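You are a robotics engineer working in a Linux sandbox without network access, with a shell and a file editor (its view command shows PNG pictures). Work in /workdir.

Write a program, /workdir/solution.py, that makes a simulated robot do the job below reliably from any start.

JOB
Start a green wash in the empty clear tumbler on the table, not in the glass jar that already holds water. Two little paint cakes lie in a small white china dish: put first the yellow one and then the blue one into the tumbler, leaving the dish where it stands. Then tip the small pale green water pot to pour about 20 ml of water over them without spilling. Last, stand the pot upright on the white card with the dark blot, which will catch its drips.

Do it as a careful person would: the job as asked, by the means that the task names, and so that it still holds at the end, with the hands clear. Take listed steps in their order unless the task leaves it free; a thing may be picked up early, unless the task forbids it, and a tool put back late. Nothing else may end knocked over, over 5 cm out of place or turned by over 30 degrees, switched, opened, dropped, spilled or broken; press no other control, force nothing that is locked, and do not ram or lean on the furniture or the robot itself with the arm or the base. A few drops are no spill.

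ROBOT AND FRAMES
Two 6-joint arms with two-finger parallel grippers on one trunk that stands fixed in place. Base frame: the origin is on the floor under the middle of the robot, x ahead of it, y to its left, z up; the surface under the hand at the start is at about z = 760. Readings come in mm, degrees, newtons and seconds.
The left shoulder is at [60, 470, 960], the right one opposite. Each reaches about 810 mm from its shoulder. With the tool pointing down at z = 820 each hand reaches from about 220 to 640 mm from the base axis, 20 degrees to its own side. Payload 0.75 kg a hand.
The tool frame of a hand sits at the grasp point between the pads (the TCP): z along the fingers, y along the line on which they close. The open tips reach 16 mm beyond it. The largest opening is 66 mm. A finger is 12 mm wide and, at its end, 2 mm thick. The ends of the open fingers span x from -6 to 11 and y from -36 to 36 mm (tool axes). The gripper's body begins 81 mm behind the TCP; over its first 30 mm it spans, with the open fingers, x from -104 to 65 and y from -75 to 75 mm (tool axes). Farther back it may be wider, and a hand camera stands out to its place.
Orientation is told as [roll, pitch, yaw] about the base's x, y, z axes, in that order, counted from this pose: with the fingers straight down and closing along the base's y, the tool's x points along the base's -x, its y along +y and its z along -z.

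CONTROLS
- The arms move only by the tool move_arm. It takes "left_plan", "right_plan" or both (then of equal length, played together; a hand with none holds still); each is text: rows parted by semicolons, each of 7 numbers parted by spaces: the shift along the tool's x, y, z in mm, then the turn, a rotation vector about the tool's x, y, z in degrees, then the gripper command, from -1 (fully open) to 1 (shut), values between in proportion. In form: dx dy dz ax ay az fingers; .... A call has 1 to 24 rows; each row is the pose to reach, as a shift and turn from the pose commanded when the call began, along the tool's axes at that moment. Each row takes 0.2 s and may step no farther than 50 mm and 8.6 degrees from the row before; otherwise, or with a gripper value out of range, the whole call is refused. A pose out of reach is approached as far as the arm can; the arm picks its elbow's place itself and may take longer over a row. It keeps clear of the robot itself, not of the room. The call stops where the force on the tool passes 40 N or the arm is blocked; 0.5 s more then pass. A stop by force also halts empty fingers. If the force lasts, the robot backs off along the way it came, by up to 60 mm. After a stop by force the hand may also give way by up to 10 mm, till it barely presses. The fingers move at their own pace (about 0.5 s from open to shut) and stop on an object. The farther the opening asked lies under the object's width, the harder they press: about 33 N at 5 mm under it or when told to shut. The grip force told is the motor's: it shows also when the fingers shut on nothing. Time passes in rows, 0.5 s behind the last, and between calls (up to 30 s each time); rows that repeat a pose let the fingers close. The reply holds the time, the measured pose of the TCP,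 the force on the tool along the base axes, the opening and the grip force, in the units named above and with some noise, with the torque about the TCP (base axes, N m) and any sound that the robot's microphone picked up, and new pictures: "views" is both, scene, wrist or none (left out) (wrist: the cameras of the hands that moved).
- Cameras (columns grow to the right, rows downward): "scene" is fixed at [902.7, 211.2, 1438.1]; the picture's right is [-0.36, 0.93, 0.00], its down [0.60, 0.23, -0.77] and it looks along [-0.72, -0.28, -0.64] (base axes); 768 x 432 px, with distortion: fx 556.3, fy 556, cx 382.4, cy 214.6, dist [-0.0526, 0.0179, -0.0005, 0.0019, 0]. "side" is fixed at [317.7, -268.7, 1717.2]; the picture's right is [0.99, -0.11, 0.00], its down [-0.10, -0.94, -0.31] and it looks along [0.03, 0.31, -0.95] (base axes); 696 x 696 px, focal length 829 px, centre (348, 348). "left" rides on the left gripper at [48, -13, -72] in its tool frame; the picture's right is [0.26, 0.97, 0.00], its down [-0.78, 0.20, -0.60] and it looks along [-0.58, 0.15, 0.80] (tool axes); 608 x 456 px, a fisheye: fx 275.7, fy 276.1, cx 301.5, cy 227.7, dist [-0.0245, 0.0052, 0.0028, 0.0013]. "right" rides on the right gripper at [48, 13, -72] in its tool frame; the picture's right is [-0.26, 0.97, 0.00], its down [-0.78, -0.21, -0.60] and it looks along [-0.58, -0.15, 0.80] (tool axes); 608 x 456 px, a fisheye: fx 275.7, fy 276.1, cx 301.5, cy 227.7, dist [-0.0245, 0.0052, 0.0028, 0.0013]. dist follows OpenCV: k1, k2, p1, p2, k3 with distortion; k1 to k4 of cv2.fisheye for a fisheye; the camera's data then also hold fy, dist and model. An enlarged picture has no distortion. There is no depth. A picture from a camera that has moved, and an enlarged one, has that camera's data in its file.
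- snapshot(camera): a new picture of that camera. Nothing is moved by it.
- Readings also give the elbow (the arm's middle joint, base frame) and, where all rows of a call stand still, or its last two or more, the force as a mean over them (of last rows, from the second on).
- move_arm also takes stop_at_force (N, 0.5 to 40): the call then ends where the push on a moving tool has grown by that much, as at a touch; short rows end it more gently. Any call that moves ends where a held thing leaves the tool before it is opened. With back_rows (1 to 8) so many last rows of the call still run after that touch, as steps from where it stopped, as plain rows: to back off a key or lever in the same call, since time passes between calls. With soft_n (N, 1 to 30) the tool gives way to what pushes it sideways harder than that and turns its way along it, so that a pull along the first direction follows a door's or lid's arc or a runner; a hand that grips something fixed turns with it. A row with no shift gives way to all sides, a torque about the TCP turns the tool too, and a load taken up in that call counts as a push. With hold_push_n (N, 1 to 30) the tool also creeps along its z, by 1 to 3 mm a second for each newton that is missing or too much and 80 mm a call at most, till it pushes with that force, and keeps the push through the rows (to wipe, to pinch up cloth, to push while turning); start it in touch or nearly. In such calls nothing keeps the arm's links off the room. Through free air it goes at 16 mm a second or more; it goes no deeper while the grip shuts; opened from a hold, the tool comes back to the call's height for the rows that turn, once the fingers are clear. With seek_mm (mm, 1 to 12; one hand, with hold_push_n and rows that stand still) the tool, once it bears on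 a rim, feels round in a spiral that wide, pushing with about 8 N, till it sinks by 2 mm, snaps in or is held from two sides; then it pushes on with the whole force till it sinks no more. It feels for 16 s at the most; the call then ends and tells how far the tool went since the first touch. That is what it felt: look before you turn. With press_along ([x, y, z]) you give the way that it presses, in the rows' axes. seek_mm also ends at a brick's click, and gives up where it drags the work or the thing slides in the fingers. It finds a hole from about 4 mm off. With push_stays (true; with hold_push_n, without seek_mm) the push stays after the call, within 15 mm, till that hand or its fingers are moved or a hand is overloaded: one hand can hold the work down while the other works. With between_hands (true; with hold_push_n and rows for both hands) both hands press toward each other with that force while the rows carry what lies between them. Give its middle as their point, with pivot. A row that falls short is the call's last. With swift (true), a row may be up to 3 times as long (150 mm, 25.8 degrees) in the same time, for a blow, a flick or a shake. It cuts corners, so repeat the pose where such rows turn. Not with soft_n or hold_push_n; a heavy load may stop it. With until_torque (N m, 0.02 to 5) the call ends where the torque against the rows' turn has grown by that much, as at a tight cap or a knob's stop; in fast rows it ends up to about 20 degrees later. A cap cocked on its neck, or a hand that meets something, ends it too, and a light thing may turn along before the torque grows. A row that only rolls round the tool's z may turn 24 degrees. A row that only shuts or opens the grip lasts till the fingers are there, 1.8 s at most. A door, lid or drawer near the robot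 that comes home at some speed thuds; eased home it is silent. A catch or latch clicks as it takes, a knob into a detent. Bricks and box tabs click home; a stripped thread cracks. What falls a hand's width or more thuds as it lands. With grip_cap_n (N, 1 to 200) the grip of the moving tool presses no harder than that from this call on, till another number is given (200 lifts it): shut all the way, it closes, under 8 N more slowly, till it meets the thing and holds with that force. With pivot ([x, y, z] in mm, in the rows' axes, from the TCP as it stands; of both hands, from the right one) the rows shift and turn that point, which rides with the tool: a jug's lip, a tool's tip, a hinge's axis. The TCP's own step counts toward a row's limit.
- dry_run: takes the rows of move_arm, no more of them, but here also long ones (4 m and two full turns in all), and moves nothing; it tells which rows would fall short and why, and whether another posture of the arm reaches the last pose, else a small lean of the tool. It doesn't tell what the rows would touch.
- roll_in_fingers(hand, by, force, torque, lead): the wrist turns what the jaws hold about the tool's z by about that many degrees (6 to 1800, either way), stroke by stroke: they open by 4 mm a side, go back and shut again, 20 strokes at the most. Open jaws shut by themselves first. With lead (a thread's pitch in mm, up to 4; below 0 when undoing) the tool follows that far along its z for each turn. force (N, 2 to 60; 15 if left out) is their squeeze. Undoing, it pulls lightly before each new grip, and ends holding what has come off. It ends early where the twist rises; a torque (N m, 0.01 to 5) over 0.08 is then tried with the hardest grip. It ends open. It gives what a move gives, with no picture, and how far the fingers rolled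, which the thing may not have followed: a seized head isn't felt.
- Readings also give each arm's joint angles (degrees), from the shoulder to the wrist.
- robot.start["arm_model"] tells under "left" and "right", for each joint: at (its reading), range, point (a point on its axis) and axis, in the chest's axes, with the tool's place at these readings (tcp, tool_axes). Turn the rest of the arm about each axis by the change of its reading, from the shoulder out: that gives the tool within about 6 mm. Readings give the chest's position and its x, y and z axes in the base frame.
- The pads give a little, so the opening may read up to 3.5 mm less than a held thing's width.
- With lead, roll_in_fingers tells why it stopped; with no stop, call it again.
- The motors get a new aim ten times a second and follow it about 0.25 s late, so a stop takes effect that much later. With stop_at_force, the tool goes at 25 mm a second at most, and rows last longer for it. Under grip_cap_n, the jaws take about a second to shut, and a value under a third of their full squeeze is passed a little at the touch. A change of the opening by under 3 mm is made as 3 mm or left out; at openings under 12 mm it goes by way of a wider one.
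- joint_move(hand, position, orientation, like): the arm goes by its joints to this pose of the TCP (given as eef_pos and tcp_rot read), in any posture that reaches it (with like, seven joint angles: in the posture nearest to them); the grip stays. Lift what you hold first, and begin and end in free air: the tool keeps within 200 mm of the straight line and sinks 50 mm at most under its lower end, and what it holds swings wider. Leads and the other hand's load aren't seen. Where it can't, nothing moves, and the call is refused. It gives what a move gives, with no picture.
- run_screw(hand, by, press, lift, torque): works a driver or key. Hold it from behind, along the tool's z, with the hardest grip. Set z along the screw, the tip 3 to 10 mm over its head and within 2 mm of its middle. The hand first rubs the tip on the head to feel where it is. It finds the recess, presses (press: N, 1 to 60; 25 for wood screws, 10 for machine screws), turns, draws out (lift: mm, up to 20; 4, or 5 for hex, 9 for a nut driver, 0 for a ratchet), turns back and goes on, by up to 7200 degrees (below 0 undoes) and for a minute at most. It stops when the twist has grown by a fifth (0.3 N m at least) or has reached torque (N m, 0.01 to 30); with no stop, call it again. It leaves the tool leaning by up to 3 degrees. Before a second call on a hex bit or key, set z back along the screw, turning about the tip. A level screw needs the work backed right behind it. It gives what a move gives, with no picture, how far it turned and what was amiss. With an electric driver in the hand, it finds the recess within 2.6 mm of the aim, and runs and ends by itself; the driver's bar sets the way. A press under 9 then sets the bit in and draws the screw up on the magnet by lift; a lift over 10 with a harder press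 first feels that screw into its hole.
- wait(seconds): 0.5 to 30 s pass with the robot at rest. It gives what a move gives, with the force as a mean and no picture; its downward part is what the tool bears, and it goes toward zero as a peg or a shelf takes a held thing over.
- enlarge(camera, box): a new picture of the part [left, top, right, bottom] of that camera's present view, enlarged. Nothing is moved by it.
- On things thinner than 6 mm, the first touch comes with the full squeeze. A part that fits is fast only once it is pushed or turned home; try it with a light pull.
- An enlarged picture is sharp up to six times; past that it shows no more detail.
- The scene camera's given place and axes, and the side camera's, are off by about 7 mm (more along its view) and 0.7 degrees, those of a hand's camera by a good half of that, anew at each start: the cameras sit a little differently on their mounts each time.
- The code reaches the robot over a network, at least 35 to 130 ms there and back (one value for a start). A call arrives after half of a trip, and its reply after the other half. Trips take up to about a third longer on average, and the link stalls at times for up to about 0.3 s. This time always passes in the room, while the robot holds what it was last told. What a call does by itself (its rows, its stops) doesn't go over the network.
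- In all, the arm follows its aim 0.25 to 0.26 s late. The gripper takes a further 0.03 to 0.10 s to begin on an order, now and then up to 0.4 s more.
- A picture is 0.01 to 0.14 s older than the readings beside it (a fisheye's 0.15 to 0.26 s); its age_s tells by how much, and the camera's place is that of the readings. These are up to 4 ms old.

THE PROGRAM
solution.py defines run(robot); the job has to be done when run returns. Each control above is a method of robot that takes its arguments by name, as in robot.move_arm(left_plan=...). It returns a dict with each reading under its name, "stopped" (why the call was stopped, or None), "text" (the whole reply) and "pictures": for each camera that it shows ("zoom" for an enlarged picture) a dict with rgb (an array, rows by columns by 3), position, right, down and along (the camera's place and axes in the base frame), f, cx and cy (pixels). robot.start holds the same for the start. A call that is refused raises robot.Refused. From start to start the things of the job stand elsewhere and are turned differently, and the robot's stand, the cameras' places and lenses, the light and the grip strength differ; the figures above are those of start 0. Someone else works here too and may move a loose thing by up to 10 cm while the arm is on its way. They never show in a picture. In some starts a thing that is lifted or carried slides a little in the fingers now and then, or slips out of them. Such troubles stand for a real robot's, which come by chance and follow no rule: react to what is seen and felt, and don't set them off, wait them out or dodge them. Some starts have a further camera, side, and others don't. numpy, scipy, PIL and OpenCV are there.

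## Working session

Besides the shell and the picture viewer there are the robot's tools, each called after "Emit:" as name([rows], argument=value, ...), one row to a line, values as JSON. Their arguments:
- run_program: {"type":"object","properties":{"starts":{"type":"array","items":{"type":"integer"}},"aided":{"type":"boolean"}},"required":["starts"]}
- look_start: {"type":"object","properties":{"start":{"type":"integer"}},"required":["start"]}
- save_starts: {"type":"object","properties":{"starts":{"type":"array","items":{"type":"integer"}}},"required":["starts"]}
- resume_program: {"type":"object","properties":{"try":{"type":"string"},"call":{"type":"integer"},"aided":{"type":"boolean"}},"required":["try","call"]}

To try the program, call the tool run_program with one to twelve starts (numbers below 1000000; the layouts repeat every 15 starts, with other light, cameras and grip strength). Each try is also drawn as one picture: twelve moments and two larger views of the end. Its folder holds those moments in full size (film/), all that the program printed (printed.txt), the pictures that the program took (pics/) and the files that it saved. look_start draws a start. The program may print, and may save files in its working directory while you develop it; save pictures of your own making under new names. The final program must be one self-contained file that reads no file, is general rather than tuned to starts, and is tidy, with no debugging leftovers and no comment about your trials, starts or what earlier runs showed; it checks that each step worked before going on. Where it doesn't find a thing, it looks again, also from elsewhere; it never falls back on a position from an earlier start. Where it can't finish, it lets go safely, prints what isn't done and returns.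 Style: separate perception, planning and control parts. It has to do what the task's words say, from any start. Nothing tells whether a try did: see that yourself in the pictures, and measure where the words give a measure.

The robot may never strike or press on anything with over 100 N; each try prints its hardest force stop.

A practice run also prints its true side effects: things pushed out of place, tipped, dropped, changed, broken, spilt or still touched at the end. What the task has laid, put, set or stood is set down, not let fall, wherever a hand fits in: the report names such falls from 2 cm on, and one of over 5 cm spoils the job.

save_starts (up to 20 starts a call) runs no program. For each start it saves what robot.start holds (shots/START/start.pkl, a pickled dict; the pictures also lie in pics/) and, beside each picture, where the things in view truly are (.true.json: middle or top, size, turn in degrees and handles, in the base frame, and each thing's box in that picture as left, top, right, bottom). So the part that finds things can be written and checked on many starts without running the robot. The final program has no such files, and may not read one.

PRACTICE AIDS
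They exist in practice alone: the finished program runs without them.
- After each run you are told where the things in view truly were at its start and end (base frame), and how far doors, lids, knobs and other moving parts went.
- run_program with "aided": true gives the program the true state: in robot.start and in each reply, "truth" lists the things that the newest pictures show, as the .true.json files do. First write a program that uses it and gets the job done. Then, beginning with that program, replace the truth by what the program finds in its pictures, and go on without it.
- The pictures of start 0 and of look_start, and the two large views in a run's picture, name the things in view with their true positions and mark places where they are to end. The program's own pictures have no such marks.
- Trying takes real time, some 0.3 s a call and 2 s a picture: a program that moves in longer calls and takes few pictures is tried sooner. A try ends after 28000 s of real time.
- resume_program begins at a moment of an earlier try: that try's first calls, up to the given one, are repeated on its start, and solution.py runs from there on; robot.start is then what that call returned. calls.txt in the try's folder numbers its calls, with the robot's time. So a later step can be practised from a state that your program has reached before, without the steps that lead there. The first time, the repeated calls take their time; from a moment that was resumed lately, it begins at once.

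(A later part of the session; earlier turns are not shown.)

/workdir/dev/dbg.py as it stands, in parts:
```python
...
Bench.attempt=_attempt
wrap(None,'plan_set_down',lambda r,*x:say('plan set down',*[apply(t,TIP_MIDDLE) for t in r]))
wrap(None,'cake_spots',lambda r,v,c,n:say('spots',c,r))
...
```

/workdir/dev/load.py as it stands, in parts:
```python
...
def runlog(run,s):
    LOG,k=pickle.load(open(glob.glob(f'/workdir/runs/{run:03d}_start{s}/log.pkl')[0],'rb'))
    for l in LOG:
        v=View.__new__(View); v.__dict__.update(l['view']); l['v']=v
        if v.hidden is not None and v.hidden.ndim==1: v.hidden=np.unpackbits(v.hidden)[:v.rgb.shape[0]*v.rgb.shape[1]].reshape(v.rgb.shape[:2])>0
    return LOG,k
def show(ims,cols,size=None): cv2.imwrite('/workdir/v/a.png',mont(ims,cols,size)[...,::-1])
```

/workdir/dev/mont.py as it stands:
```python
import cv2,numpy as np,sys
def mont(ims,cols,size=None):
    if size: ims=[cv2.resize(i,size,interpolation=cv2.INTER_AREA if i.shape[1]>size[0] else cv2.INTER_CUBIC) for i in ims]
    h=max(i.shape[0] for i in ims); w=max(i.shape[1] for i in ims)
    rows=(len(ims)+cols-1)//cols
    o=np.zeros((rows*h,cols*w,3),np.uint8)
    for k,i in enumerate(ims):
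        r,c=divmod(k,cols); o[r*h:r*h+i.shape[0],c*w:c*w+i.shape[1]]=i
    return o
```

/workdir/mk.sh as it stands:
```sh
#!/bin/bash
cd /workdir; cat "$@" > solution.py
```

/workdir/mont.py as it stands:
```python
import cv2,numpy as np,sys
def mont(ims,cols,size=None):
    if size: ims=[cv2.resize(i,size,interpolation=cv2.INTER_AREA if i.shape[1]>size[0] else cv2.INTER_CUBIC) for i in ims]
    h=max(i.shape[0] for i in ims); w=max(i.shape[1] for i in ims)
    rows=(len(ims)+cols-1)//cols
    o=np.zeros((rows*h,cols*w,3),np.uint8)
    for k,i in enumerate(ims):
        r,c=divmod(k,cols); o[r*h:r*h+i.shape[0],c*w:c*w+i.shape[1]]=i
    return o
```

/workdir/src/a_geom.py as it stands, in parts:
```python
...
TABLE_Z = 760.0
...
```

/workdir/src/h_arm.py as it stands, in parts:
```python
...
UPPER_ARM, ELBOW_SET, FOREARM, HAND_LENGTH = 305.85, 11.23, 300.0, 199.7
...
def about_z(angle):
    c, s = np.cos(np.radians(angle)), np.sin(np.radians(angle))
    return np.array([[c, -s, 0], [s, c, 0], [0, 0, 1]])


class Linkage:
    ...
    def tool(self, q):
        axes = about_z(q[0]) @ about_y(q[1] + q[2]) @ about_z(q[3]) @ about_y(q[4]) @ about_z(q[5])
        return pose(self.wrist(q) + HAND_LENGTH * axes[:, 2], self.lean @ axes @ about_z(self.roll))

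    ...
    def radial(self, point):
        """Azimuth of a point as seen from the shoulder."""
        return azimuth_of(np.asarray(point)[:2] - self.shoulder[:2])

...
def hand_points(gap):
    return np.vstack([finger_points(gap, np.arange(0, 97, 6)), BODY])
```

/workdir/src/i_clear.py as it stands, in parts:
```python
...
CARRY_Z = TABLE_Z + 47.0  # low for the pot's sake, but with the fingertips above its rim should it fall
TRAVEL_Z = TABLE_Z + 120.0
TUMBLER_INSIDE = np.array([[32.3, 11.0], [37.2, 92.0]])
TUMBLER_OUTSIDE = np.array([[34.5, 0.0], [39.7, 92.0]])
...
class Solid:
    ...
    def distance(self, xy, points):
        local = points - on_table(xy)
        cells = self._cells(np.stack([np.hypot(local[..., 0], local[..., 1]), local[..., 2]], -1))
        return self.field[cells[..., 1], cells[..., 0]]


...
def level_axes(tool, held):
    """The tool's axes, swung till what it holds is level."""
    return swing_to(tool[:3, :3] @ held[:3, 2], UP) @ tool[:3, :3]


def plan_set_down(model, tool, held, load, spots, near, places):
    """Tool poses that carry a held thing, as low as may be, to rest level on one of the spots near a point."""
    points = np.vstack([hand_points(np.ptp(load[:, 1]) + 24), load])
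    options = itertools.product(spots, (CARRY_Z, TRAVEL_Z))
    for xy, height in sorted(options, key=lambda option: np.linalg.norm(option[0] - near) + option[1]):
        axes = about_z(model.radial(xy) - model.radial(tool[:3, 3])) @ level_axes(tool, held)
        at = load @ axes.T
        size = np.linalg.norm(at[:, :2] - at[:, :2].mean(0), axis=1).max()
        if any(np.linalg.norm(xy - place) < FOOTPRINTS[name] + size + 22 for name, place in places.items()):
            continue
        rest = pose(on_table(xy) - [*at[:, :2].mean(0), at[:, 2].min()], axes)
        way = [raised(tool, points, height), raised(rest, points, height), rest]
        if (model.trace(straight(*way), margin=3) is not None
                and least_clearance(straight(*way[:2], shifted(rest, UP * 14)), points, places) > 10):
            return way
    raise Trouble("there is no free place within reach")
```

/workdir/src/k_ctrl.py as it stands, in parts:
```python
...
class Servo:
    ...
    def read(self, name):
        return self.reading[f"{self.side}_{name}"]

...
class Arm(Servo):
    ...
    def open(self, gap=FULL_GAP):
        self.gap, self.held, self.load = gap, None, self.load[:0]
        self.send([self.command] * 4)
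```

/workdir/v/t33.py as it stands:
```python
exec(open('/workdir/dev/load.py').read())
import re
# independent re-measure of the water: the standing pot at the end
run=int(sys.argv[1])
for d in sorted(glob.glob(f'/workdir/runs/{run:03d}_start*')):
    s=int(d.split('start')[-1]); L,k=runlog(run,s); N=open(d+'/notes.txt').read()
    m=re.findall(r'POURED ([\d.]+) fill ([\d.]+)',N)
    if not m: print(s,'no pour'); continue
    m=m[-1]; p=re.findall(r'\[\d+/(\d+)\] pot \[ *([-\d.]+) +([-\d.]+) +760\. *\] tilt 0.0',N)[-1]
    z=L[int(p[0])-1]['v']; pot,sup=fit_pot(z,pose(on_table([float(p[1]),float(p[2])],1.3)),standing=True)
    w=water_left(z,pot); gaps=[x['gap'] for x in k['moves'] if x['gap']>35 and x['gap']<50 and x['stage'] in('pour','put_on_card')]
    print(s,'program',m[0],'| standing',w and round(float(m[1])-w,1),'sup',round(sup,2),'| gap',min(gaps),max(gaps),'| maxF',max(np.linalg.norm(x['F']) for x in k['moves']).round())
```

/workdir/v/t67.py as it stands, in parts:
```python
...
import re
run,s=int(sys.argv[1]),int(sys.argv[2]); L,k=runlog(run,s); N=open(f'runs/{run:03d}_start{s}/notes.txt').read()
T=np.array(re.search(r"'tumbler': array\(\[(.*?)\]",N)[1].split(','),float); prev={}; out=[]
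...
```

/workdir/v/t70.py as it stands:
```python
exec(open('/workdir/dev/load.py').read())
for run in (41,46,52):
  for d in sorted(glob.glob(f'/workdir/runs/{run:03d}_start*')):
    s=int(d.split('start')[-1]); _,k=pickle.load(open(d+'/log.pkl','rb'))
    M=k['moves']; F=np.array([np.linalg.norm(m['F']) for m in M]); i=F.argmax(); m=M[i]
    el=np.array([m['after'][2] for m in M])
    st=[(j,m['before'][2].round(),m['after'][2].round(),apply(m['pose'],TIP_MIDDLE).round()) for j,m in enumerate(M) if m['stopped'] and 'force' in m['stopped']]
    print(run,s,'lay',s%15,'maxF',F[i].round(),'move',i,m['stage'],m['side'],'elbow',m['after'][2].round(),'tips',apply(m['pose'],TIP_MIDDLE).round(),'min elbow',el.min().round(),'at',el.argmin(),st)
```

View /workdir/v/a.png

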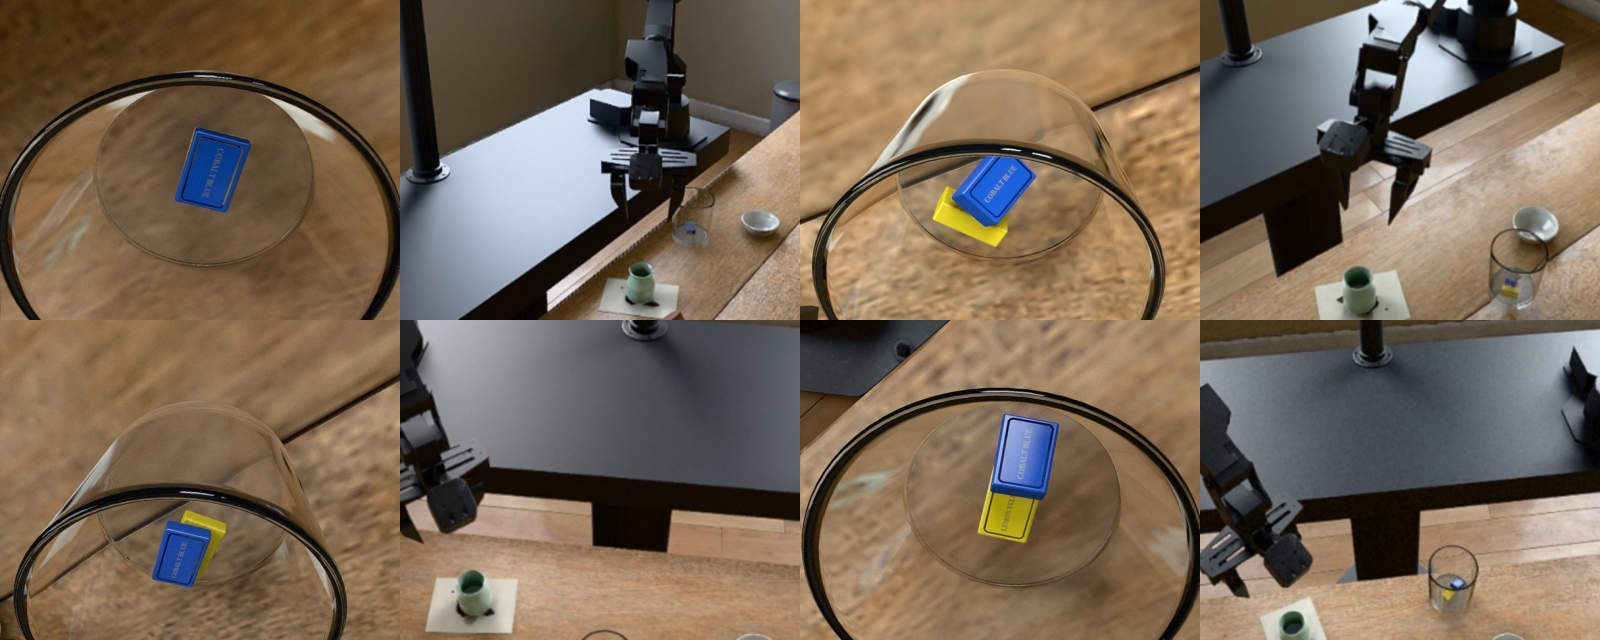

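```bash
cd /workdir && cat > v/t72.py <<'E'
exec(open('/workdir/dev/load.py').read())
import re
for run in (41,46,52):
  for d in sorted(glob.glob(f'/workdir/runs/{run:03d}_start*')):
    s=int(d.split('start')[-1]); N=open(d+'/notes.txt').read()
    m=re.findall(r'plan set down.*\[ *([-\d.]+) +([-\d.]+) +([-\d.]+) *\]\n',N)
    xy=np.array(m[0],float)[:2]
    i=N.index('plan set down'); j=N.index('open',i)
    miss=re.findall(r'miss \[([^\]]*)\]',N[i:j])
    print(run,s,'lay',s%15,'spot',xy.round(),'dist',np.linalg.norm(xy-[60,470]).round(),'glides',len(miss))
E
python v/t72.py | sort -k4,4n
```

```text
41 60 lay 0 spot [465. 135.] dist 526.0 glides 4
46 75 lay 0 spot [505. 201.] dist 520.0 glides 5
52 90 lay 0 spot [466. 141.] dist 522.0 glides 6
41 61 lay 1 spot [597. 220.] dist 592.0 glides 5
46 76 lay 1 spot [533. 120.] dist 588.0 glides 4
52 91 lay 1 spot [532. 126.] dist 584.0 glides 6
41 62 lay 2 spot [452. 151.] dist 506.0 glides 6
46 77 lay 2 spot [451. 148.] dist 507.0 glides 4
52 92 lay 2 spot [438. 105.] dist 526.0 glides 6
41 63 lay 3 spot [415. 283.] dist 401.0 glides 5
46 78 lay 3 spot [412. 285.] dist 398.0 glides 5
52 93 lay 3 spot [414. 284.] dist 399.0 glides 5
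41 64 lay 4 spot [546. 224.] dist 545.0 glides 7
46 79 lay 4 spot [545. 224.] dist 544.0 glides 5
52 94 lay 4 spot [546. 224.] dist 545.0 glides 7
41 65 lay 5 spot [470. 136.] dist 529.0 glides 5
46 80 lay 5 spot [480. 144.] dist 532.0 glides 6
52 95 lay 5 spot [480. 143.] dist 532.0 glides 7
41 66 lay 6 spot [502. 203.] dist 517.0 glides 5
46 81 lay 6 spot [504. 203.] dist 518.0 glides 4
52 96 lay 6 spot [493. 231.] dist 495.0 glides 5
41 67 lay 7 spot [497. 169.] dist 530.0 glides 5
46 82 lay 7 spot [505. 200.] dist 521.0 glides 7
52 97 lay 7 spot [498. 164.] dist 534.0 glides 7
41 68 lay 8 spot [514.  91.] dist 591.0 glides 5
52 98 lay 8 spot [512.  91.] dist 590.0 glides 5
41 69 lay 9 spot [538. 106.] dist 601.0 glides 5
41 70 lay 10 spot [531. 124.] dist 584.0 glides 6
41 71 lay 11 spot [543. 119.] dist 597.0 glides 7
46 86 lay 11 spot [543. 182.] dist 562.0 glides 5
46 72 lay 12 spot [515.  88.] dist 595.0 glides 4
52 87 lay 12 spot [514.  86.] dist 595.0 glides 7
46 73 lay 13 spot [495. 231.] dist 496.0 glides 5
52 88 lay 13 spot [506. 202.] dist 520.0 glides 5
46 74 lay 14 spot [452. 150.] dist 506.0 glides 4
52 89 lay 14 spot [452. 150.] dist 506.0 glides 4
```

```bash
cd /workdir && python - <<'E'
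p='src/i_clear.py'; s=open(p).read()
old='''    points = np.vstack([hand_points(np.ptp(load[:, 1]) + 24), load])
    options = itertools.product(spots, (CARRY_Z, TRAVEL_Z))
    for xy, height in sorted(options, key=lambda option: np.linalg.norm(option[0] - near) + option[1]):
        axes = about_z(model.radial(xy) - model.radial(tool[:3, 3])) @ level_axes(tool, held)
'''
new='''    points, level = np.vstack([hand_points(np.ptp(load[:, 1]) + 24), load]), level_axes(tool, held)

    def effort(option):
        xy, height = option
        stretch = model.distance(xy - HAND_LENGTH * level[:2, 2]) - EASY_REACH
        return np.linalg.norm(xy - near) + height + 2 * max(stretch, 0)

    for xy, height in sorted(itertools.product(spots, (CARRY_Z, TRAVEL_Z)), key=effort):
        axes = about_z(model.radial(xy) - model.radial(tool[:3, 3])) @ level
'''
assert old in s; s=s.replace(old,new)
old='TRAVEL_Z = TABLE_Z + 120.0\n'
s=s.replace(old,old+'EASY_REACH = 550.0  # of the wrist from the shoulder; farther out the elbow is nearly straight\n')
open(p,'w').write(s)
E
./mk.sh src/*.py dev/dbg.py && python -c "import solution" && awk 'length>120' src/*.py; tail -3 src/h_arm.py; head -3 src/i_clear.py
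```

```text
def hand_points(gap):
    return np.vstack([finger_points(gap, np.arange(0, 97, 6)), BODY])

# ======================================================================================
# Planning: room to move
# ======================================================================================
```

Emit:
run_program(starts=[99,100,101,102,106,109,113,117,129,130])

```text
start 99: the program ran to its end; ended at 480 s after 236 calls; force stops 0; side effects: none; picture: runs/053_start99/film.png
truly, at the start (base frame, mm): lemon yellow cake middle [470.0, 151.0, 768.0], turned -90.0 degrees; spare rinsing glass middle [400.0, -14.0, 806.0], turned -40.0 degrees; cobalt blue cake middle [480.0, 140.0, 776.0], turned -92.0 degrees; celadon water pot middle [479.0, -122.0, 787.0], turned 24.0 degrees; blotted card middle [372.0, -177.0, 761.0], turned 60.0 degrees; china tinting dish middle [475.0, 150.0, 772.0], turned -90.0 degrees
truly, at the end (base frame, mm): lemon yellow cake middle [405.0, -21.0, 776.0], turned 129.0 degrees; spare rinsing glass middle [400.0, -14.0, 806.0], turned -40.0 degrees; cobalt blue cake middle [400.0, -15.0, 784.0], turned 123.0 degrees; celadon water pot middle [375.0, -177.0, 789.0], turned 59.0 degrees; blotted card middle [372.0, -177.0, 761.0], turned 60.0 degrees; embosser lever middle [667.0, -460.0, 969.0], turned to -0.0 degrees (shut 0.0, open 50.0)
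truly, parts that move: embosser lever turns from 0 (shut) to 50 (open) degrees: -0 at the start, -0 to -0 on the way, -0 at the end; right ribbon tab turns from 0 (shut) to 50 (open) degrees: -1 at the start, -1 to -1 on the way, -1 at the end; left ribbon tab turns from 0 (shut) to 50 (open) degrees: -0 at the start, -0 to -0 on the way, -0 at the end
Trying again: the tumbler is out of reach with this grip.
Done: both cakes and about 18 ml of water are in the tumbler, and the pot is on the card.

start 100: the program ran to its end; ended at 389 s after 190 calls; force stops 0; side effects: none; picture: runs/053_start100/film.png
truly, at the start (base frame, mm): lemon yellow cake middle [520.0, 201.0, 768.0], turned -90.0 degrees; spare rinsing glass middle [407.0, 10.0, 806.0], turned -27.0 degrees; cobalt blue cake middle [530.0, 190.0, 776.0], turned -92.0 degrees; celadon water pot middle [536.0, -143.0, 787.0], turned 55.0 degrees; blotted card middle [403.0, -120.0, 761.0], turned -171.0 degrees; china tinting dish middle [525.0, 200.0, 772.0], turned -90.0 degrees
truly, at the end (base frame, mm): spare rinsing glass middle [407.0, 10.0, 806.0], turned -27.0 degrees; cobalt blue cake middle [404.0, 12.0, 784.0], turned 126.0 degrees; celadon water pot middle [404.0, -120.0, 789.0], turned 75.0 degrees; blotted card middle [403.0, -120.0, 761.0], turned -171.0 degrees
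truly, parts that move: supply drawer slides from 0 (shut) to 320 (open) mm: 0 at the start, 0 to 0 on the way, 0 at the end; embosser lever turns from 0 (shut) to 50 (open) degrees: -0 at the start, -0 to -0 on the way, -0 at the end; right ribbon tab turns from 0 (shut) to 50 (open) degrees: -1 at the start, -1 to -1 on the way, -1 at the end; left ribbon tab turns from 0 (shut) to 50 (open) degrees: -0 at the start, -0 to -0 on the way, -0 at the end; embossing die slides from 0 (shut) to 12 (open) mm: 0 at the start, 0 to 0 on the way, 0 at the end
Done: both cakes and about 20 ml of water are in the tumbler, and the pot is on the card.

start 101: the program ran to its end; ended at 392 s after 195 calls; force stops 0; side effects: none; picture: runs/053_start101/film.png
truly, at the start (base frame, mm): lemon yellow cake middle [470.0, 151.0, 768.0], turned -90.0 degrees; spare rinsing glass middle [487.0, -1.0, 806.0], turned 67.0 degrees; cobalt blue cake middle [480.0, 140.0, 776.0], turned -92.0 degrees; celadon water pot middle [542.0, -132.0, 787.0], turned -137.0 degrees; blotted card middle [399.0, -224.0, 761.0], turned 3.0 degrees; china tinting dish middle [475.0, 150.0, 772.0], turned -90.0 degrees; quill pen middle [634.0, 189.0, 763.0], turned -91.0 degrees; brown pencil stub middle [646.0, 183.0, 762.0], turned -92.0 degrees; fine red brush middle [659.0, 189.0, 761.0], turned -91.0 degrees
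truly, at the end (base frame, mm): lemon yellow cake middle [491.0, -15.0, 776.0], turned -3.0 degrees; spare rinsing glass middle [487.0, -1.0, 806.0], turned 68.0 degrees; cobalt blue cake middle [500.0, 7.0, 776.0], turned 49.0 degrees; celadon water pot middle [399.0, -220.0, 789.0], turned -128.0 degrees; blotted card middle [399.0, -224.0, 761.0], turned 3.0 degrees; embosser lever middle [667.0, -460.0, 969.0], turned to -0.0 degrees (shut 0.0, open 50.0)
truly, parts that move: right ribbon tab turns from 0 (shut) to 50 (open) degrees: -1 at the start, -1 to -1 on the way, -1 at the end; embosser lever turns from 0 (shut) to 50 (open) degrees: -0 at the start, -0 to -0 on the way, -0 at the end; left ribbon tab turns from 0 (shut) to 50 (open) degrees: -0 at the start, -0 to -0 on the way, -0 at the end; embossing die slides from 0 (shut) to 12 (open) mm: 0 at the start, 0 to 0 on the way, 0 at the end
Done: both cakes and about 20 ml of water are in the tumbler, and the pot is on the card.

start 102: the program ran to its end; ended at 387 s after 192 calls; force stops 0; side effects: none; picture: runs/053_start102/film.png
truly, at the start (base frame, mm): lemon yellow cake middle [470.0, 151.0, 768.0], turned -90.0 degrees; spare rinsing glass middle [354.0, 78.0, 806.0], turned 122.0 degrees; cobalt blue cake middle [481.0, 140.0, 776.0], turned -92.0 degrees; celadon water pot middle [461.0, -47.0, 787.0], turned -78.0 degrees; blotted card middle [395.0, -182.0, 761.0], turned -162.0 degrees; china tinting dish middle [475.0, 150.0, 772.0], turned -90.0 degrees; trial card middle [586.0, -185.0, 761.0], turned -94.0 degrees
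truly, at the end (base frame, mm): lemon yellow cake middle [355.0, 78.0, 776.0], turned 127.0 degrees; spare rinsing glass middle [354.0, 78.0, 806.0], turned 122.0 degrees; cobalt blue cake middle [350.0, 82.0, 784.0], turned 130.0 degrees; celadon water pot middle [398.0, -184.0, 789.0], turned -70.0 degrees; blotted card middle [395.0, -182.0, 761.0], turned -162.0 degrees; embosser lever middle [667.0, -460.0, 969.0], turned to -0.0 degrees (shut 0.0, open 50.0)
truly, parts that move: right ribbon tab turns from 0 (shut) to 50 (open) degrees: -1 at the start, -1 to -1 on the way, -1 at the end; embosser lever turns from 0 (shut) to 50 (open) degrees: -0 at the start, -0 to -0 on the way, -0 at the end; left ribbon tab turns from 0 (shut) to 50 (open) degrees: -0 at the start, -0 to -0 on the way, -0 at the end; embossing die slides from 0 (shut) to 12 (open) mm: 0 at the start, 0 to 0 on the way, 0 at the end
Done: both cakes and about 19 ml of water are in the tumbler, and the pot is on the card.

start 106: the program ran to its end; ended at 385 s after 193 calls; force stops 0; side effects: none; picture: runs/053_start106/film.png
truly, at the start (base frame, mm): lemon yellow cake middle [520.0, 201.0, 768.0], turned -90.0 degrees; spare rinsing glass middle [419.0, 74.0, 806.0], turned 163.0 degrees; cobalt blue cake middle [531.0, 190.0, 776.0], turned -92.0 degrees; celadon water pot middle [530.0, -172.0, 787.0], turned -67.0 degrees; blotted card middle [411.0, -115.0, 761.0], turned 119.0 degrees; china tinting dish middle [525.0, 200.0, 772.0], turned -90.0 degrees
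truly, at the end (base frame, mm): lemon yellow cake middle [417.0, 77.0, 776.0], turned 132.0 degrees; spare rinsing glass middle [419.0, 74.0, 806.0], turned 163.0 degrees; cobalt blue cake middle [417.0, 78.0, 784.0], turned 133.0 degrees; celadon water pot middle [413.0, -114.0, 789.0], turned -47.0 degrees; blotted card middle [411.0, -115.0, 761.0], turned 119.0 degrees
truly, parts that move: right ribbon tab turns from 0 (shut) to 50 (open) degrees: -1 at the start, -1 to -1 on the way, -1 at the end; supply drawer slides from 0 (shut) to 320 (open) mm: 0 at the start, 0 to 0 on the way, 0 at the end; embosser lever turns from 0 (shut) to 50 (open) degrees: -0 at the start, -0 to -0 on the way, -0 at the end; left ribbon tab turns from 0 (shut) to 50 (open) degrees: -0 at the start, -0 to -0 on the way, -0 at the end; embossing die slides from 0 (shut) to 12 (open) mm: 0 at the start, 0 to 0 on the way, 0 at the end
Done: both cakes and about 20 ml of water are in the tumbler, and the pot is on the card.

start 109: the program ran to its end; ended at 399 s after 194 calls; force stops 0; side effects: none; picture: runs/053_start109/film.png
truly, at the start (base frame, mm): lemon yellow cake middle [470.0, 201.0, 768.0], turned -90.0 degrees; spare rinsing glass middle [539.0, 85.0, 806.0], turned 69.0 degrees; cobalt blue cake middle [480.0, 190.0, 776.0], turned -92.0 degrees; celadon water pot middle [511.0, -57.0, 787.0], turned -82.0 degrees; blotted card middle [417.0, -103.0, 761.0], turned -112.0 degrees; china tinting dish middle [475.0, 200.0, 772.0], turned -90.0 degrees
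truly, at the end (base frame, mm): lemon yellow cake middle [543.0, 80.0, 776.0], turned 143.0 degrees; spare rinsing glass middle [539.0, 85.0, 806.0], turned 69.0 degrees; cobalt blue cake middle [546.0, 77.0, 784.0], turned 141.0 degrees; celadon water pot middle [416.0, -103.0, 789.0], turned -83.0 degrees; blotted card middle [417.0, -103.0, 761.0], turned -112.0 degrees; embosser lever middle [667.0, -410.0, 969.0], turned to -0.0 degrees (shut 0.0, open 50.0)
truly, parts that move: right ribbon tab turns from 0 (shut) to 50 (open) degrees: -1 at the start, -1 to -1 on the way, -1 at the end; supply drawer slides from 0 (shut) to 320 (open) mm: 0 at the start, 0 to 0 on the way, 0 at the end; embosser lever turns from 0 (shut) to 50 (open) degrees: -0 at the start, -0 to -0 on the way, -0 at the end; embossing die slides from 0 (shut) to 12 (open) mm: 0 at the start, 0 to 0 on the way, 0 at the end; left ribbon tab turns from 0 (shut) to 50 (open) degrees: -0 at the start, -0 to -0 on the way, -0 at the end
Done: both cakes and about 20 ml of water are in the tumbler, and the pot is on the card.

start 113: the program ran to its end; ended at 392 s after 193 calls; force stops 0; side effects: none; picture: runs/053_start113/film.png
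truly, at the start (base frame, mm): lemon yellow cake middle [470.0, 151.0, 768.0], turned -90.0 degrees; spare rinsing glass middle [370.0, -6.0, 806.0], turned 5.0 degrees; cobalt blue cake middle [480.0, 140.0, 776.0], turned -92.0 degrees; celadon water pot middle [475.0, -142.0, 787.0], turned -93.0 degrees; blotted card middle [349.0, -144.0, 761.0], turned 94.0 degrees; china tinting dish middle [475.0, 150.0, 772.0], turned -90.0 degrees; trial card middle [561.0, -185.0, 761.0], turned -94.0 degrees
truly, at the end (base frame, mm): lemon yellow cake middle [368.0, -1.0, 776.0], turned 115.0 degrees; spare rinsing glass middle [370.0, -6.0, 806.0], turned 5.0 degrees; cobalt blue cake middle [364.0, -3.0, 784.0], turned 121.0 degrees; celadon water pot middle [349.0, -142.0, 789.0], turned -74.0 degrees; blotted card middle [349.0, -144.0, 761.0], turned 94.0 degrees; embosser lever middle [667.0, -460.0, 969.0], turned to -0.0 degrees (shut 0.0, open 50.0)
truly, parts that move: right ribbon tab turns from 0 (shut) to 50 (open) degrees: -1 at the start, -1 to -1 on the way, -1 at the end; embosser lever turns from 0 (shut) to 50 (open) degrees: -0 at the start, -0 to -0 on the way, -0 at the end; left ribbon tab turns from 0 (shut) to 50 (open) degrees: -0 at the start, -0 to -0 on the way, -0 at the end; embossing die slides from 0 (shut) to 12 (open) mm: 0 at the start, 0 to 0 on the way, 0 at the end
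Done: both cakes and about 20 ml of water are in the tumbler, and the pot is on the card.

start 117: the program ran to its end; ended at 392 s after 188 calls; force stops 0; side effects: none; picture: runs/053_start117/film.png
truly, at the start (base frame, mm): lemon yellow cake middle [470.0, 151.0, 768.0], turned -90.0 degrees; spare rinsing glass middle [354.0, 78.0, 806.0], turned 122.0 degrees; cobalt blue cake middle [480.0, 140.0, 776.0], turned -92.0 degrees; celadon water pot middle [461.0, -47.0, 787.0], turned -78.0 degrees; blotted card middle [395.0, -182.0, 761.0], turned -162.0 degrees; china tinting dish middle [475.0, 150.0, 772.0], turned -90.0 degrees; trial card middle [586.0, -185.0, 761.0], turned -94.0 degrees; quill pen middle [634.0, 189.0, 763.0], turned -91.0 degrees; brown pencil stub middle [646.0, 183.0, 762.0], turned -92.0 degrees; fine red brush middle [659.0, 189.0, 761.0], turned -91.0 degrees; dip pen middle [675.0, 178.0, 764.0], turned -90.0 degrees
truly, at the end (base frame, mm): lemon yellow cake middle [351.0, 81.0, 776.0], turned 127.0 degrees; spare rinsing glass middle [354.0, 78.0, 806.0], turned 122.0 degrees; cobalt blue cake middle [354.0, 77.0, 784.0], turned 126.0 degrees; celadon water pot middle [396.0, -182.0, 789.0], turned -76.0 degrees; blotted card middle [395.0, -182.0, 761.0], turned -162.0 degrees; embosser lever middle [667.0, -460.0, 969.0], turned to -0.0 degrees (shut 0.0, open 50.0)
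truly, parts that move: right ribbon tab turns from 0 (shut) to 50 (open) degrees: -1 at the start, -1 to -1 on the way, -1 at the end; embosser lever turns from 0 (shut) to 50 (open) degrees: -0 at the start, -0 to -0 on the way, -0 at the end; left ribbon tab turns from 0 (shut) to 50 (open) degrees: -0 at the start, -0 to -0 on the way, -0 at the end; embossing die slides from 0 (shut) to 12 (open) mm: 0 at the start, 0 to 0 on the way, 0 at the end
Done: both cakes and about 21 ml of water are in the tumbler, and the pot is on the card.

start 129: the program ran to its end; ended at 394 s after 195 calls; force stops 0; side effects: none; picture: runs/053_start129/film.png
truly, at the start (base frame, mm): lemon yellow cake middle [470.0, 151.0, 768.0], turned -90.0 degrees; spare rinsing glass middle [400.0, -14.0, 806.0], turned -40.0 degrees; cobalt blue cake middle [480.0, 140.0, 776.0], turned -92.0 degrees; celadon water pot middle [479.0, -122.0, 787.0], turned 24.0 degrees; blotted card middle [372.0, -177.0, 761.0], turned 60.0 degrees; china tinting dish middle [475.0, 150.0, 772.0], turned -90.0 degrees; trial card middle [590.0, -185.0, 761.0], turned -94.0 degrees; supply drawer middle [532.0, -150.0, 665.0], slid to 0.0 (shut 0.0, open 320.0)
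truly, at the end (base frame, mm): lemon yellow cake middle [401.0, -16.0, 784.0], turned 161.0 degrees; spare rinsing glass middle [399.0, -14.0, 806.0], turned -40.0 degrees; cobalt blue cake middle [382.0, -2.0, 783.0], turned -35.0 degrees; celadon water pot middle [371.0, -177.0, 789.0], turned 37.0 degrees; blotted card middle [372.0, -177.0, 761.0], turned 60.0 degrees; embosser lever middle [667.0, -460.0, 969.0], turned to -0.0 degrees (shut 0.0, open 50.0)
truly, parts that move: supply drawer slides from 0 (shut) to 320 (open) mm: 0 at the start, 0 to 0 on the way, 0 at the end; right ribbon tab turns from 0 (shut) to 50 (open) degrees: -1 at the start, -1 to -1 on the way, -1 at the end; embosser lever turns from 0 (shut) to 50 (open) degrees: -0 at the start, -0 to -0 on the way, -0 at the end; left ribbon tab turns from 0 (shut) to 50 (open) degrees: -0 at the start, -0 to -0 on the way, -0 at the end
Done: both cakes and about 20 ml of water are in the tumbler, and the pot is on the card.

start 130: the program ran to its end; ended at 387 s after 192 calls; force stops 0; side effects: none; picture: runs/053_start130/film.png
truly, at the start (base frame, mm): lemon yellow cake middle [520.0, 201.0, 768.0], turned -90.0 degrees; spare rinsing glass middle [407.0, 10.0, 806.0], turned -27.0 degrees; cobalt blue cake middle [531.0, 190.0, 776.0], turned -92.0 degrees; celadon water pot middle [536.0, -143.0, 787.0], turned 55.0 degrees; blotted card middle [403.0, -120.0, 761.0], turned -172.0 degrees; china tinting dish middle [525.0, 200.0, 772.0], turned -90.0 degrees
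truly, at the end (base frame, mm): lemon yellow cake middle [405.0, 12.0, 776.0], turned 120.0 degrees; spare rinsing glass middle [407.0, 10.0, 806.0], turned -27.0 degrees; cobalt blue cake middle [408.0, 7.0, 784.0], turned 131.0 degrees; celadon water pot middle [402.0, -119.0, 789.0], turned 83.0 degrees; blotted card middle [403.0, -120.0, 761.0], turned -172.0 degrees
truly, parts that move: right ribbon tab turns from 0 (shut) to 50 (open) degrees: -1 at the start, -1 to -1 on the way, -1 at the end; supply drawer slides from 0 (shut) to 320 (open) mm: 0 at the start, 0 to 0 on the way, 0 at the end; embosser lever turns from 0 (shut) to 50 (open) degrees: -0 at the start, -0 to -0 on the way, -0 at the end; left ribbon tab turns from 0 (shut) to 50 (open) degrees: -0 at the start, -0 to -0 on the way, -0 at the end; embossing die slides from 0 (shut) to 12 (open) mm: 0 at the start, 0 to 0 on the way, 0 at the end
Done: both cakes and about 20 ml of water are in the tumbler, and the pot is on the card.
```

```bash
cd /workdir; python v/t33.py 053; sed -i 's/for run in (41,46,52)/for run in (53,)/' v/t70.py v/t72.py; python v/t70.py; python v/t72.py; sed -n '/===== pour/,$p' runs/053_start99/notes.txt | cut -c1-190 | head -70
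```

```text
100 program 20.24 | standing 20.2 sup 0.74 | gap 45.9 46.1 | maxF 34.0
101 program 20.2 | standing 20.0 sup 0.74 | gap 46.0 46.0 | maxF 35.0
102 program 19.35 | standing 19.5 sup 0.72 | gap 46.0 46.7 | maxF 33.0
106 program 20.2 | standing 19.9 sup 0.85 | gap 46.0 46.4 | maxF 30.0
109 program 19.73 | standing 19.6 sup 0.8 | gap 45.9 45.9 | maxF 33.0
113 program 20.24 | standing 20.2 sup 0.87 | gap 46.1 46.2 | maxF 34.0
117 program 21.08 | standing 20.3 sup 0.72 | gap 46.7 46.7 | maxF 33.0
129 program 20.33 | standing 20.0 sup 0.65 | gap 45.6 45.9 | maxF 33.0
130 program 19.96 | standing 19.6 sup 0.7 | gap 45.7 45.9 | maxF 37.0
99 program 18.24 | standing 21.1 sup 0.77 | gap 45.0 46.0 | maxF 33.0
53 100 lay 10 maxF 34.0 move 84 <lambda> left elbow 36.0 tips [406.  14. 881.] min elbow 34.0 at 60 []
53 101 lay 11 maxF 35.0 move 57 <lambda> left elbow 45.0 tips [484.   1. 863.] min elbow 37.0 at 62 []
53 102 lay 12 maxF 33.0 move 67 <lambda> left elbow 46.0 tips [540. 188. 879.] min elbow 45.0 at 68 []
53 106 lay 1 maxF 30.0 move 71 <lambda> left elbow 50.0 tips [566. 261. 880.] min elbow 47.0 at 70 []
53 109 lay 4 maxF 33.0 move 60 <lambda> left elbow 46.0 tips [538.  83. 880.] min elbow 31.0 at 92 []
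53 113 lay 8 maxF 34.0 move 62 <lambda> left elbow 42.0 tips [371.  -5. 884.] min elbow 40.0 at 96 []
53 117 lay 12 maxF 33.0 move 69 <lambda> left elbow 53.0 tips [532. 195. 880.] min elbow 46.0 at 67 []
53 129 lay 9 maxF 33.0 move 64 <lambda> left elbow 38.0 tips [401. -12. 885.] min elbow 34.0 at 66 []
53 130 lay 10 maxF 37.0 move 87 <lambda> left elbow 41.0 tips [403.  15. 865.] min elbow 33.0 at 96 []
53 99 lay 9 maxF 33.0 move 55 <lambda> left elbow 42.0 tips [402. -17. 835.] min elbow 35.0 at 91 []
53 100 lay 10 spot [564. 265.] dist 544.0 glides 4
53 101 lay 11 spot [536. 198.] dist 548.0 glides 7
53 102 lay 12 spot [530. 197.] dist 544.0 glides 5
53 106 lay 1 spot [563. 262.] dist 544.0 glides 5
53 109 lay 4 spot [534. 245.] dist 525.0 glides 4
53 113 lay 8 spot [536. 201.] dist 546.0 glides 5
53 117 lay 12 spot [533. 199.] dist 545.0 glides 5
53 129 lay 9 spot [538. 204.] dist 546.0 glides 5
53 130 lay 10 spot [503. 127.] dist 560.0 glides 7
53 99 lay 9 spot [533. 201.] dist 544.0 glides 5
[94/49] ===== pour clock 270.0 cpu 98.12
[97/53] pot [ 478.25 -121.83  760.  ] tilt 0.0 sup 0.84 from guess [-0.75  0.02  0.  ] 0.0
[97/53] level 33.79 0
[100/57] pot [ 478.06 -121.94  760.  ] tilt 0.0 sup 0.95 from guess [-0.19 -0.11  0.  ] 0.0
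[101/57] glide [ 478.46 -111.81  822.22] miss [ 0.43 -0.79 -0.92] 0.64 F [1.6, 0.6, 5.5]
[102/59] pot [ 478.28 -122.21  760.  ] tilt 0.0 sup 0.98 from guess [ 0.22 -0.27  0.  ] 0.0
[103/59] glide [ 478.68 -112.08  777.22] miss [-0.83 -1.39 -0.43] 0.13 F [2.7, 0.9, 4.4]
[104/59] glide [ 478.68 -112.08  777.22] miss [0.93 0.48 0.86] 0.38 F [-11.8, -6.1, 6.3]
[105/59] shut 45.8 tips [ 479.93 -111.1   778.29]
[106/59] glide [ 479.93 -111.1   825.29] miss [ 0.21 -0.75 -1.47] 0.37 F [0.4, 0.4, -10.7]
[107/63] pot [ 480.08 -122.05  806.05] tilt 0.31 sup 0.77 from guess [-1.23 -1.29 -0.77] 0.54
[109/67] pot [421.   -95.42 805.64] tilt 3.39 sup 0.67 from guess [-1.99  0.42 -1.04] 2.92
[110/67] glide [419.81 -79.82 871.05] miss [ 1.32 -0.07 -1.05] 0.26 F [0.5, 1.2, -8.7]
[110/67] tip (np.float64(100.61404790834318), -1, 0.0) to 0 got 0.17 lip [404.69 -83.5  904.16] clock 321.7
[111/68] rim dark_line [398.73 -12.95] 38.79 0.79
[111/69] pot [422.65 -87.95 849.2 ] tilt 4.0 sup 0.56 from guess [ 3.59  0.49 -0.26] 4.38
[112/69] glide [408.82   8.2  884.28] miss [ 1.44  0.75 -0.27] 0.35 F [-14.5, -12.1, -0.2]
[112/69] tip (np.float64(100.61404790834318), -1, 0.0) to 41.96 got 42.24 lip [389.02 -20.85 899.04] clock 329.1
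[113/70] rim dark_line [399.97 -13.55] 38.7 1.0
[113/71] pot [433.78  12.28 875.95] tilt 43.81 sup 0.79 from guess [-2.73 -0.97  1.07] 0.65
[115/71] glide [398.75   9.14 874.28] miss [ 0.16  0.39 -0.84] 0.18 F [12.4, 10.7, -5.5]
[115/71] tip (np.float64(100.61404790834318), -1, 0.0) to 77.42 got 77.26 lip [398.71 -27.08 874.07] clock 338.6
[116/73] pot [402.29  30.48 880.72] tilt 71.37 sup 0.43 from guess [ 3.96 -0.3   0.25] 6.75
[119/73] glide [419.54 -80.78 868.01] miss [ 0.45 -0.35  1.01] 0.16 F [14.6, 10.3, -4.3]
[119/73] tip (np.float64(100.61404790834318), -1, 0.0) to 0 got 0.13 lip [404.55 -82.55 906.24] clock 359.2
[120/75] pot [425.   -92.94 851.22] tilt 1.82 sup 0.45 from guess [-0.43  0.71 -1.17] 1.29
[120/75] level None 0
[120/75] POURED 16.24 fill 33.79 tilt 71.32 hb 4.0
[121/79] pot [425.3  -92.72 851.99] tilt 1.88 sup 0.45 from guess [ 0.22 -0.32  0.59] 0.12
[121/79] plan set down [423.03 -81.88 869.53] [488.34 -68.12 825.53] [488.34 -68.12 778.53]
[122/79] glide [423.03 -81.88 869.53] miss [0.2 0.1 0.6] 0.0 F [1.7, 1.3, -3.6]
[123/79] glide [488.34 -68.12 825.53] miss [-0.56  0.35  0.81] 0.31 F [-15.3, -8.7, 1.8]
[125/80] glide [488.34 -68.12 784.53] miss [-1.31 -0.72 -1.77] 0.46 F [-3.2, -1.5, 5.1]
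[126/80] glide [488.34 -68.12 784.53] miss [0.81 0.94 1.48] 0.27 F [-8.5, -4.6, -2.4]
[127/80] glide [488.34 -68.12 784.53] miss [-1.93 -0.59 -1.63] 0.16 F [8.0, 4.9, -1.9]
[128/80] glide [488.34 -68.12 784.53] miss [1.29 0.37 0.72] 0.21 F [-15.6, -9.7, 2.8]
[129/80] glide [488.34 -68.12 776.53] miss [0.78 0.02 2.16] 0.38 F [2.9, 1.4, 6.6]
[130/80] open 66.0 tips [488.4  -68.28 777.41]
[132/80] open 66.0 tips [491.27 -67.46 885.23]
[132/80] TROUBLE the tumbler is out of reach with this grip
[134/80] open 66.0 tips [491.17 -67.24 885.65]
[134/80] RECOVERED
[137/84] pot [490.5 -84.  760. ] tilt 0.0 sup 0.91 from guess [-0.34 -4.06  0.  ] 0.0
[137/84] level 12.74 0
[137/84] POURED 18.24 fill 33.79 tilt 71.32 hb 2.0
[137/84] ===== put_on_card clock 396.8 cpu 126.74
[139/88] pot [490.2  -84.41 760.  ] tilt 0.0 sup 0.9 from guess [-0.31 -0.41  0.  ] 0.0
[142/92] pot [490.27 -84.2  760.  ] tilt 0.0 sup 0.98 from guess [0.07 0.2  0.  ] 0.0
[143/92] glide [490.3  -74.06 822.22] miss [-1.19 -1.37 -2.16] 0.49 F [-4.1, -1.9, 4.8]
[144/94] pot [490.58 -84.21 760.  ] tilt 0.0 sup 0.97 from guess [ 0.31 -0.01  0.  ] 0.0
[145/94] glide [490.61 -74.08 777.22] miss [1.45 1.35 3.23] 0.44 F [-12.3, -7.5, 5.7]
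[146/94] glide [490.61 -74.08 777.22] miss [-0.85 -1.55 -1.28] 0.16 F [3.6, 1.8, 2.4]
[147/94] glide [490.61 -74.08 777.22] miss [1.65 0.97 2.06] 0.42 F [-6.0, -4.6, 0.2]
[148/94] glide [490.61 -74.08 777.22] miss [-1.06 -0.39 -0.32] 0.24 F [7.7, 4.8, -3.3]
[149/94] shut 46.0 tips [489.19 -74.56 777.1 ]
[150/94] glide [489.19 -74.56 824.1 ] miss [ 1.22 -0.14 -2.45] 0.22 F [-0.3, 0.6, -9.1]
[151/98] pot [490.38 -82.29 804.77] tilt 3.04 sup 0.72 from guess [ 0.39  1.8  -1.01] 3.41
[153/101] card [ 371.05 -176.83] 60 0.89
[153/102] pot [ 375.81 -177.05  810.65] tilt 0.98 sup 0.68 from guess [-0.4  -0.04  0.08] 0.09
[154/102] glide [ 365.54 -167.67  793.77] miss [-1.49 -0.83  0.36] 0.35 F [2.4, 0.0, 5.2]
[155/105] card [ 371.05 -176.83] 60 0.87
[155/106] pot [ 367.12 -175.11  776.24] tilt 1.14 sup 0.5 from guess [ 1.25  0.23 -1.25] 0.69
[156/106] glide [ 366.18 -168.5   785.91] miss [3.24 0.58 1.43] 0.57 F [-5.0, -3.9, 4.7]
[157/106] glide [ 366.18 -168.5   785.91] miss [-2.17 -1.41 -1.63] 0.47 F [-0.9, 0.1, 4.6]
[158/106] glide [ 366.18 -168.5   785.91] miss [1.38 0.59 0.18] 0.3 F [-1.1, 0.3, -7.3]
[159/106] glide [ 366.18 -168.5   785.91] miss [-0.36 -0.4  -0.18] 0.36 F [13.3, 5.7, -9.3]
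[160/106] glide [ 366.18 -168.5   777.91] miss [0.32 1.28 2.3 ] 0.41 F [-7.0, -3.7, 4.9]
[161/106] open 66.0 tips [ 367.22 -167.23  780.09]
[164/110] pot [ 374.28 -176.03  760.  ] tilt 0.0 sup 0.74 from guess [ 2.83 -0.6   0.  ] 0.0
[164/110] card [ 371.05 -176.83] 60 0.88
```

```bash
cd /workdir && cat > v/t73.py <<'E'
exec(open('/workdir/dev/load.py').read())
run,s=int(sys.argv[1]),int(sys.argv[2])
L,k=runlog(run,s); ims=[]
for i in map(int,sys.argv[3:]):
    v=L[i-1]['v']; im=np.clip(v.rgb*v.gain,0,255).astype(np.uint8).copy()
    print(i,L[i-1]['tag'],v.rgb.shape,v.gain,v.rgb.mean((0,1)))
    cv2.putText(im,str(i),(5,30),0,1,(255,0,0),2); ims.append(im)
show(ims,4,(400,380))
E
python v/t73.py 53 99 63 67 69 71 73 75 79 106
```

```text
63 zoom (608, 608, 3) [1.01 0.94 0.87] [121.99 108.77  89.33]
67 zoom (608, 608, 3) [1.07 1.02 0.99] [124.59 115.02  98.16]
69 zoom (608, 608, 3) [1.01 0.96 0.9 ] [125.12 116.05 100.13]
71 zoom (608, 608, 3) [0.85 0.79 0.72] [131.61 120.11  99.65]
73 zoom (608, 608, 3) [1.05 0.99 0.93] [112.51 101.76  82.59]
75 zoom (608, 608, 3) [0.93 0.88 0.84] [106.07  97.69  82.29]
79 zoom (608, 608, 3) [0.99 0.94 0.89] [102.25  94.59  79.67]
106 zoom (608, 608, 3) [1.12 1.07 1.02] [125.58 118.49 102.37]
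```

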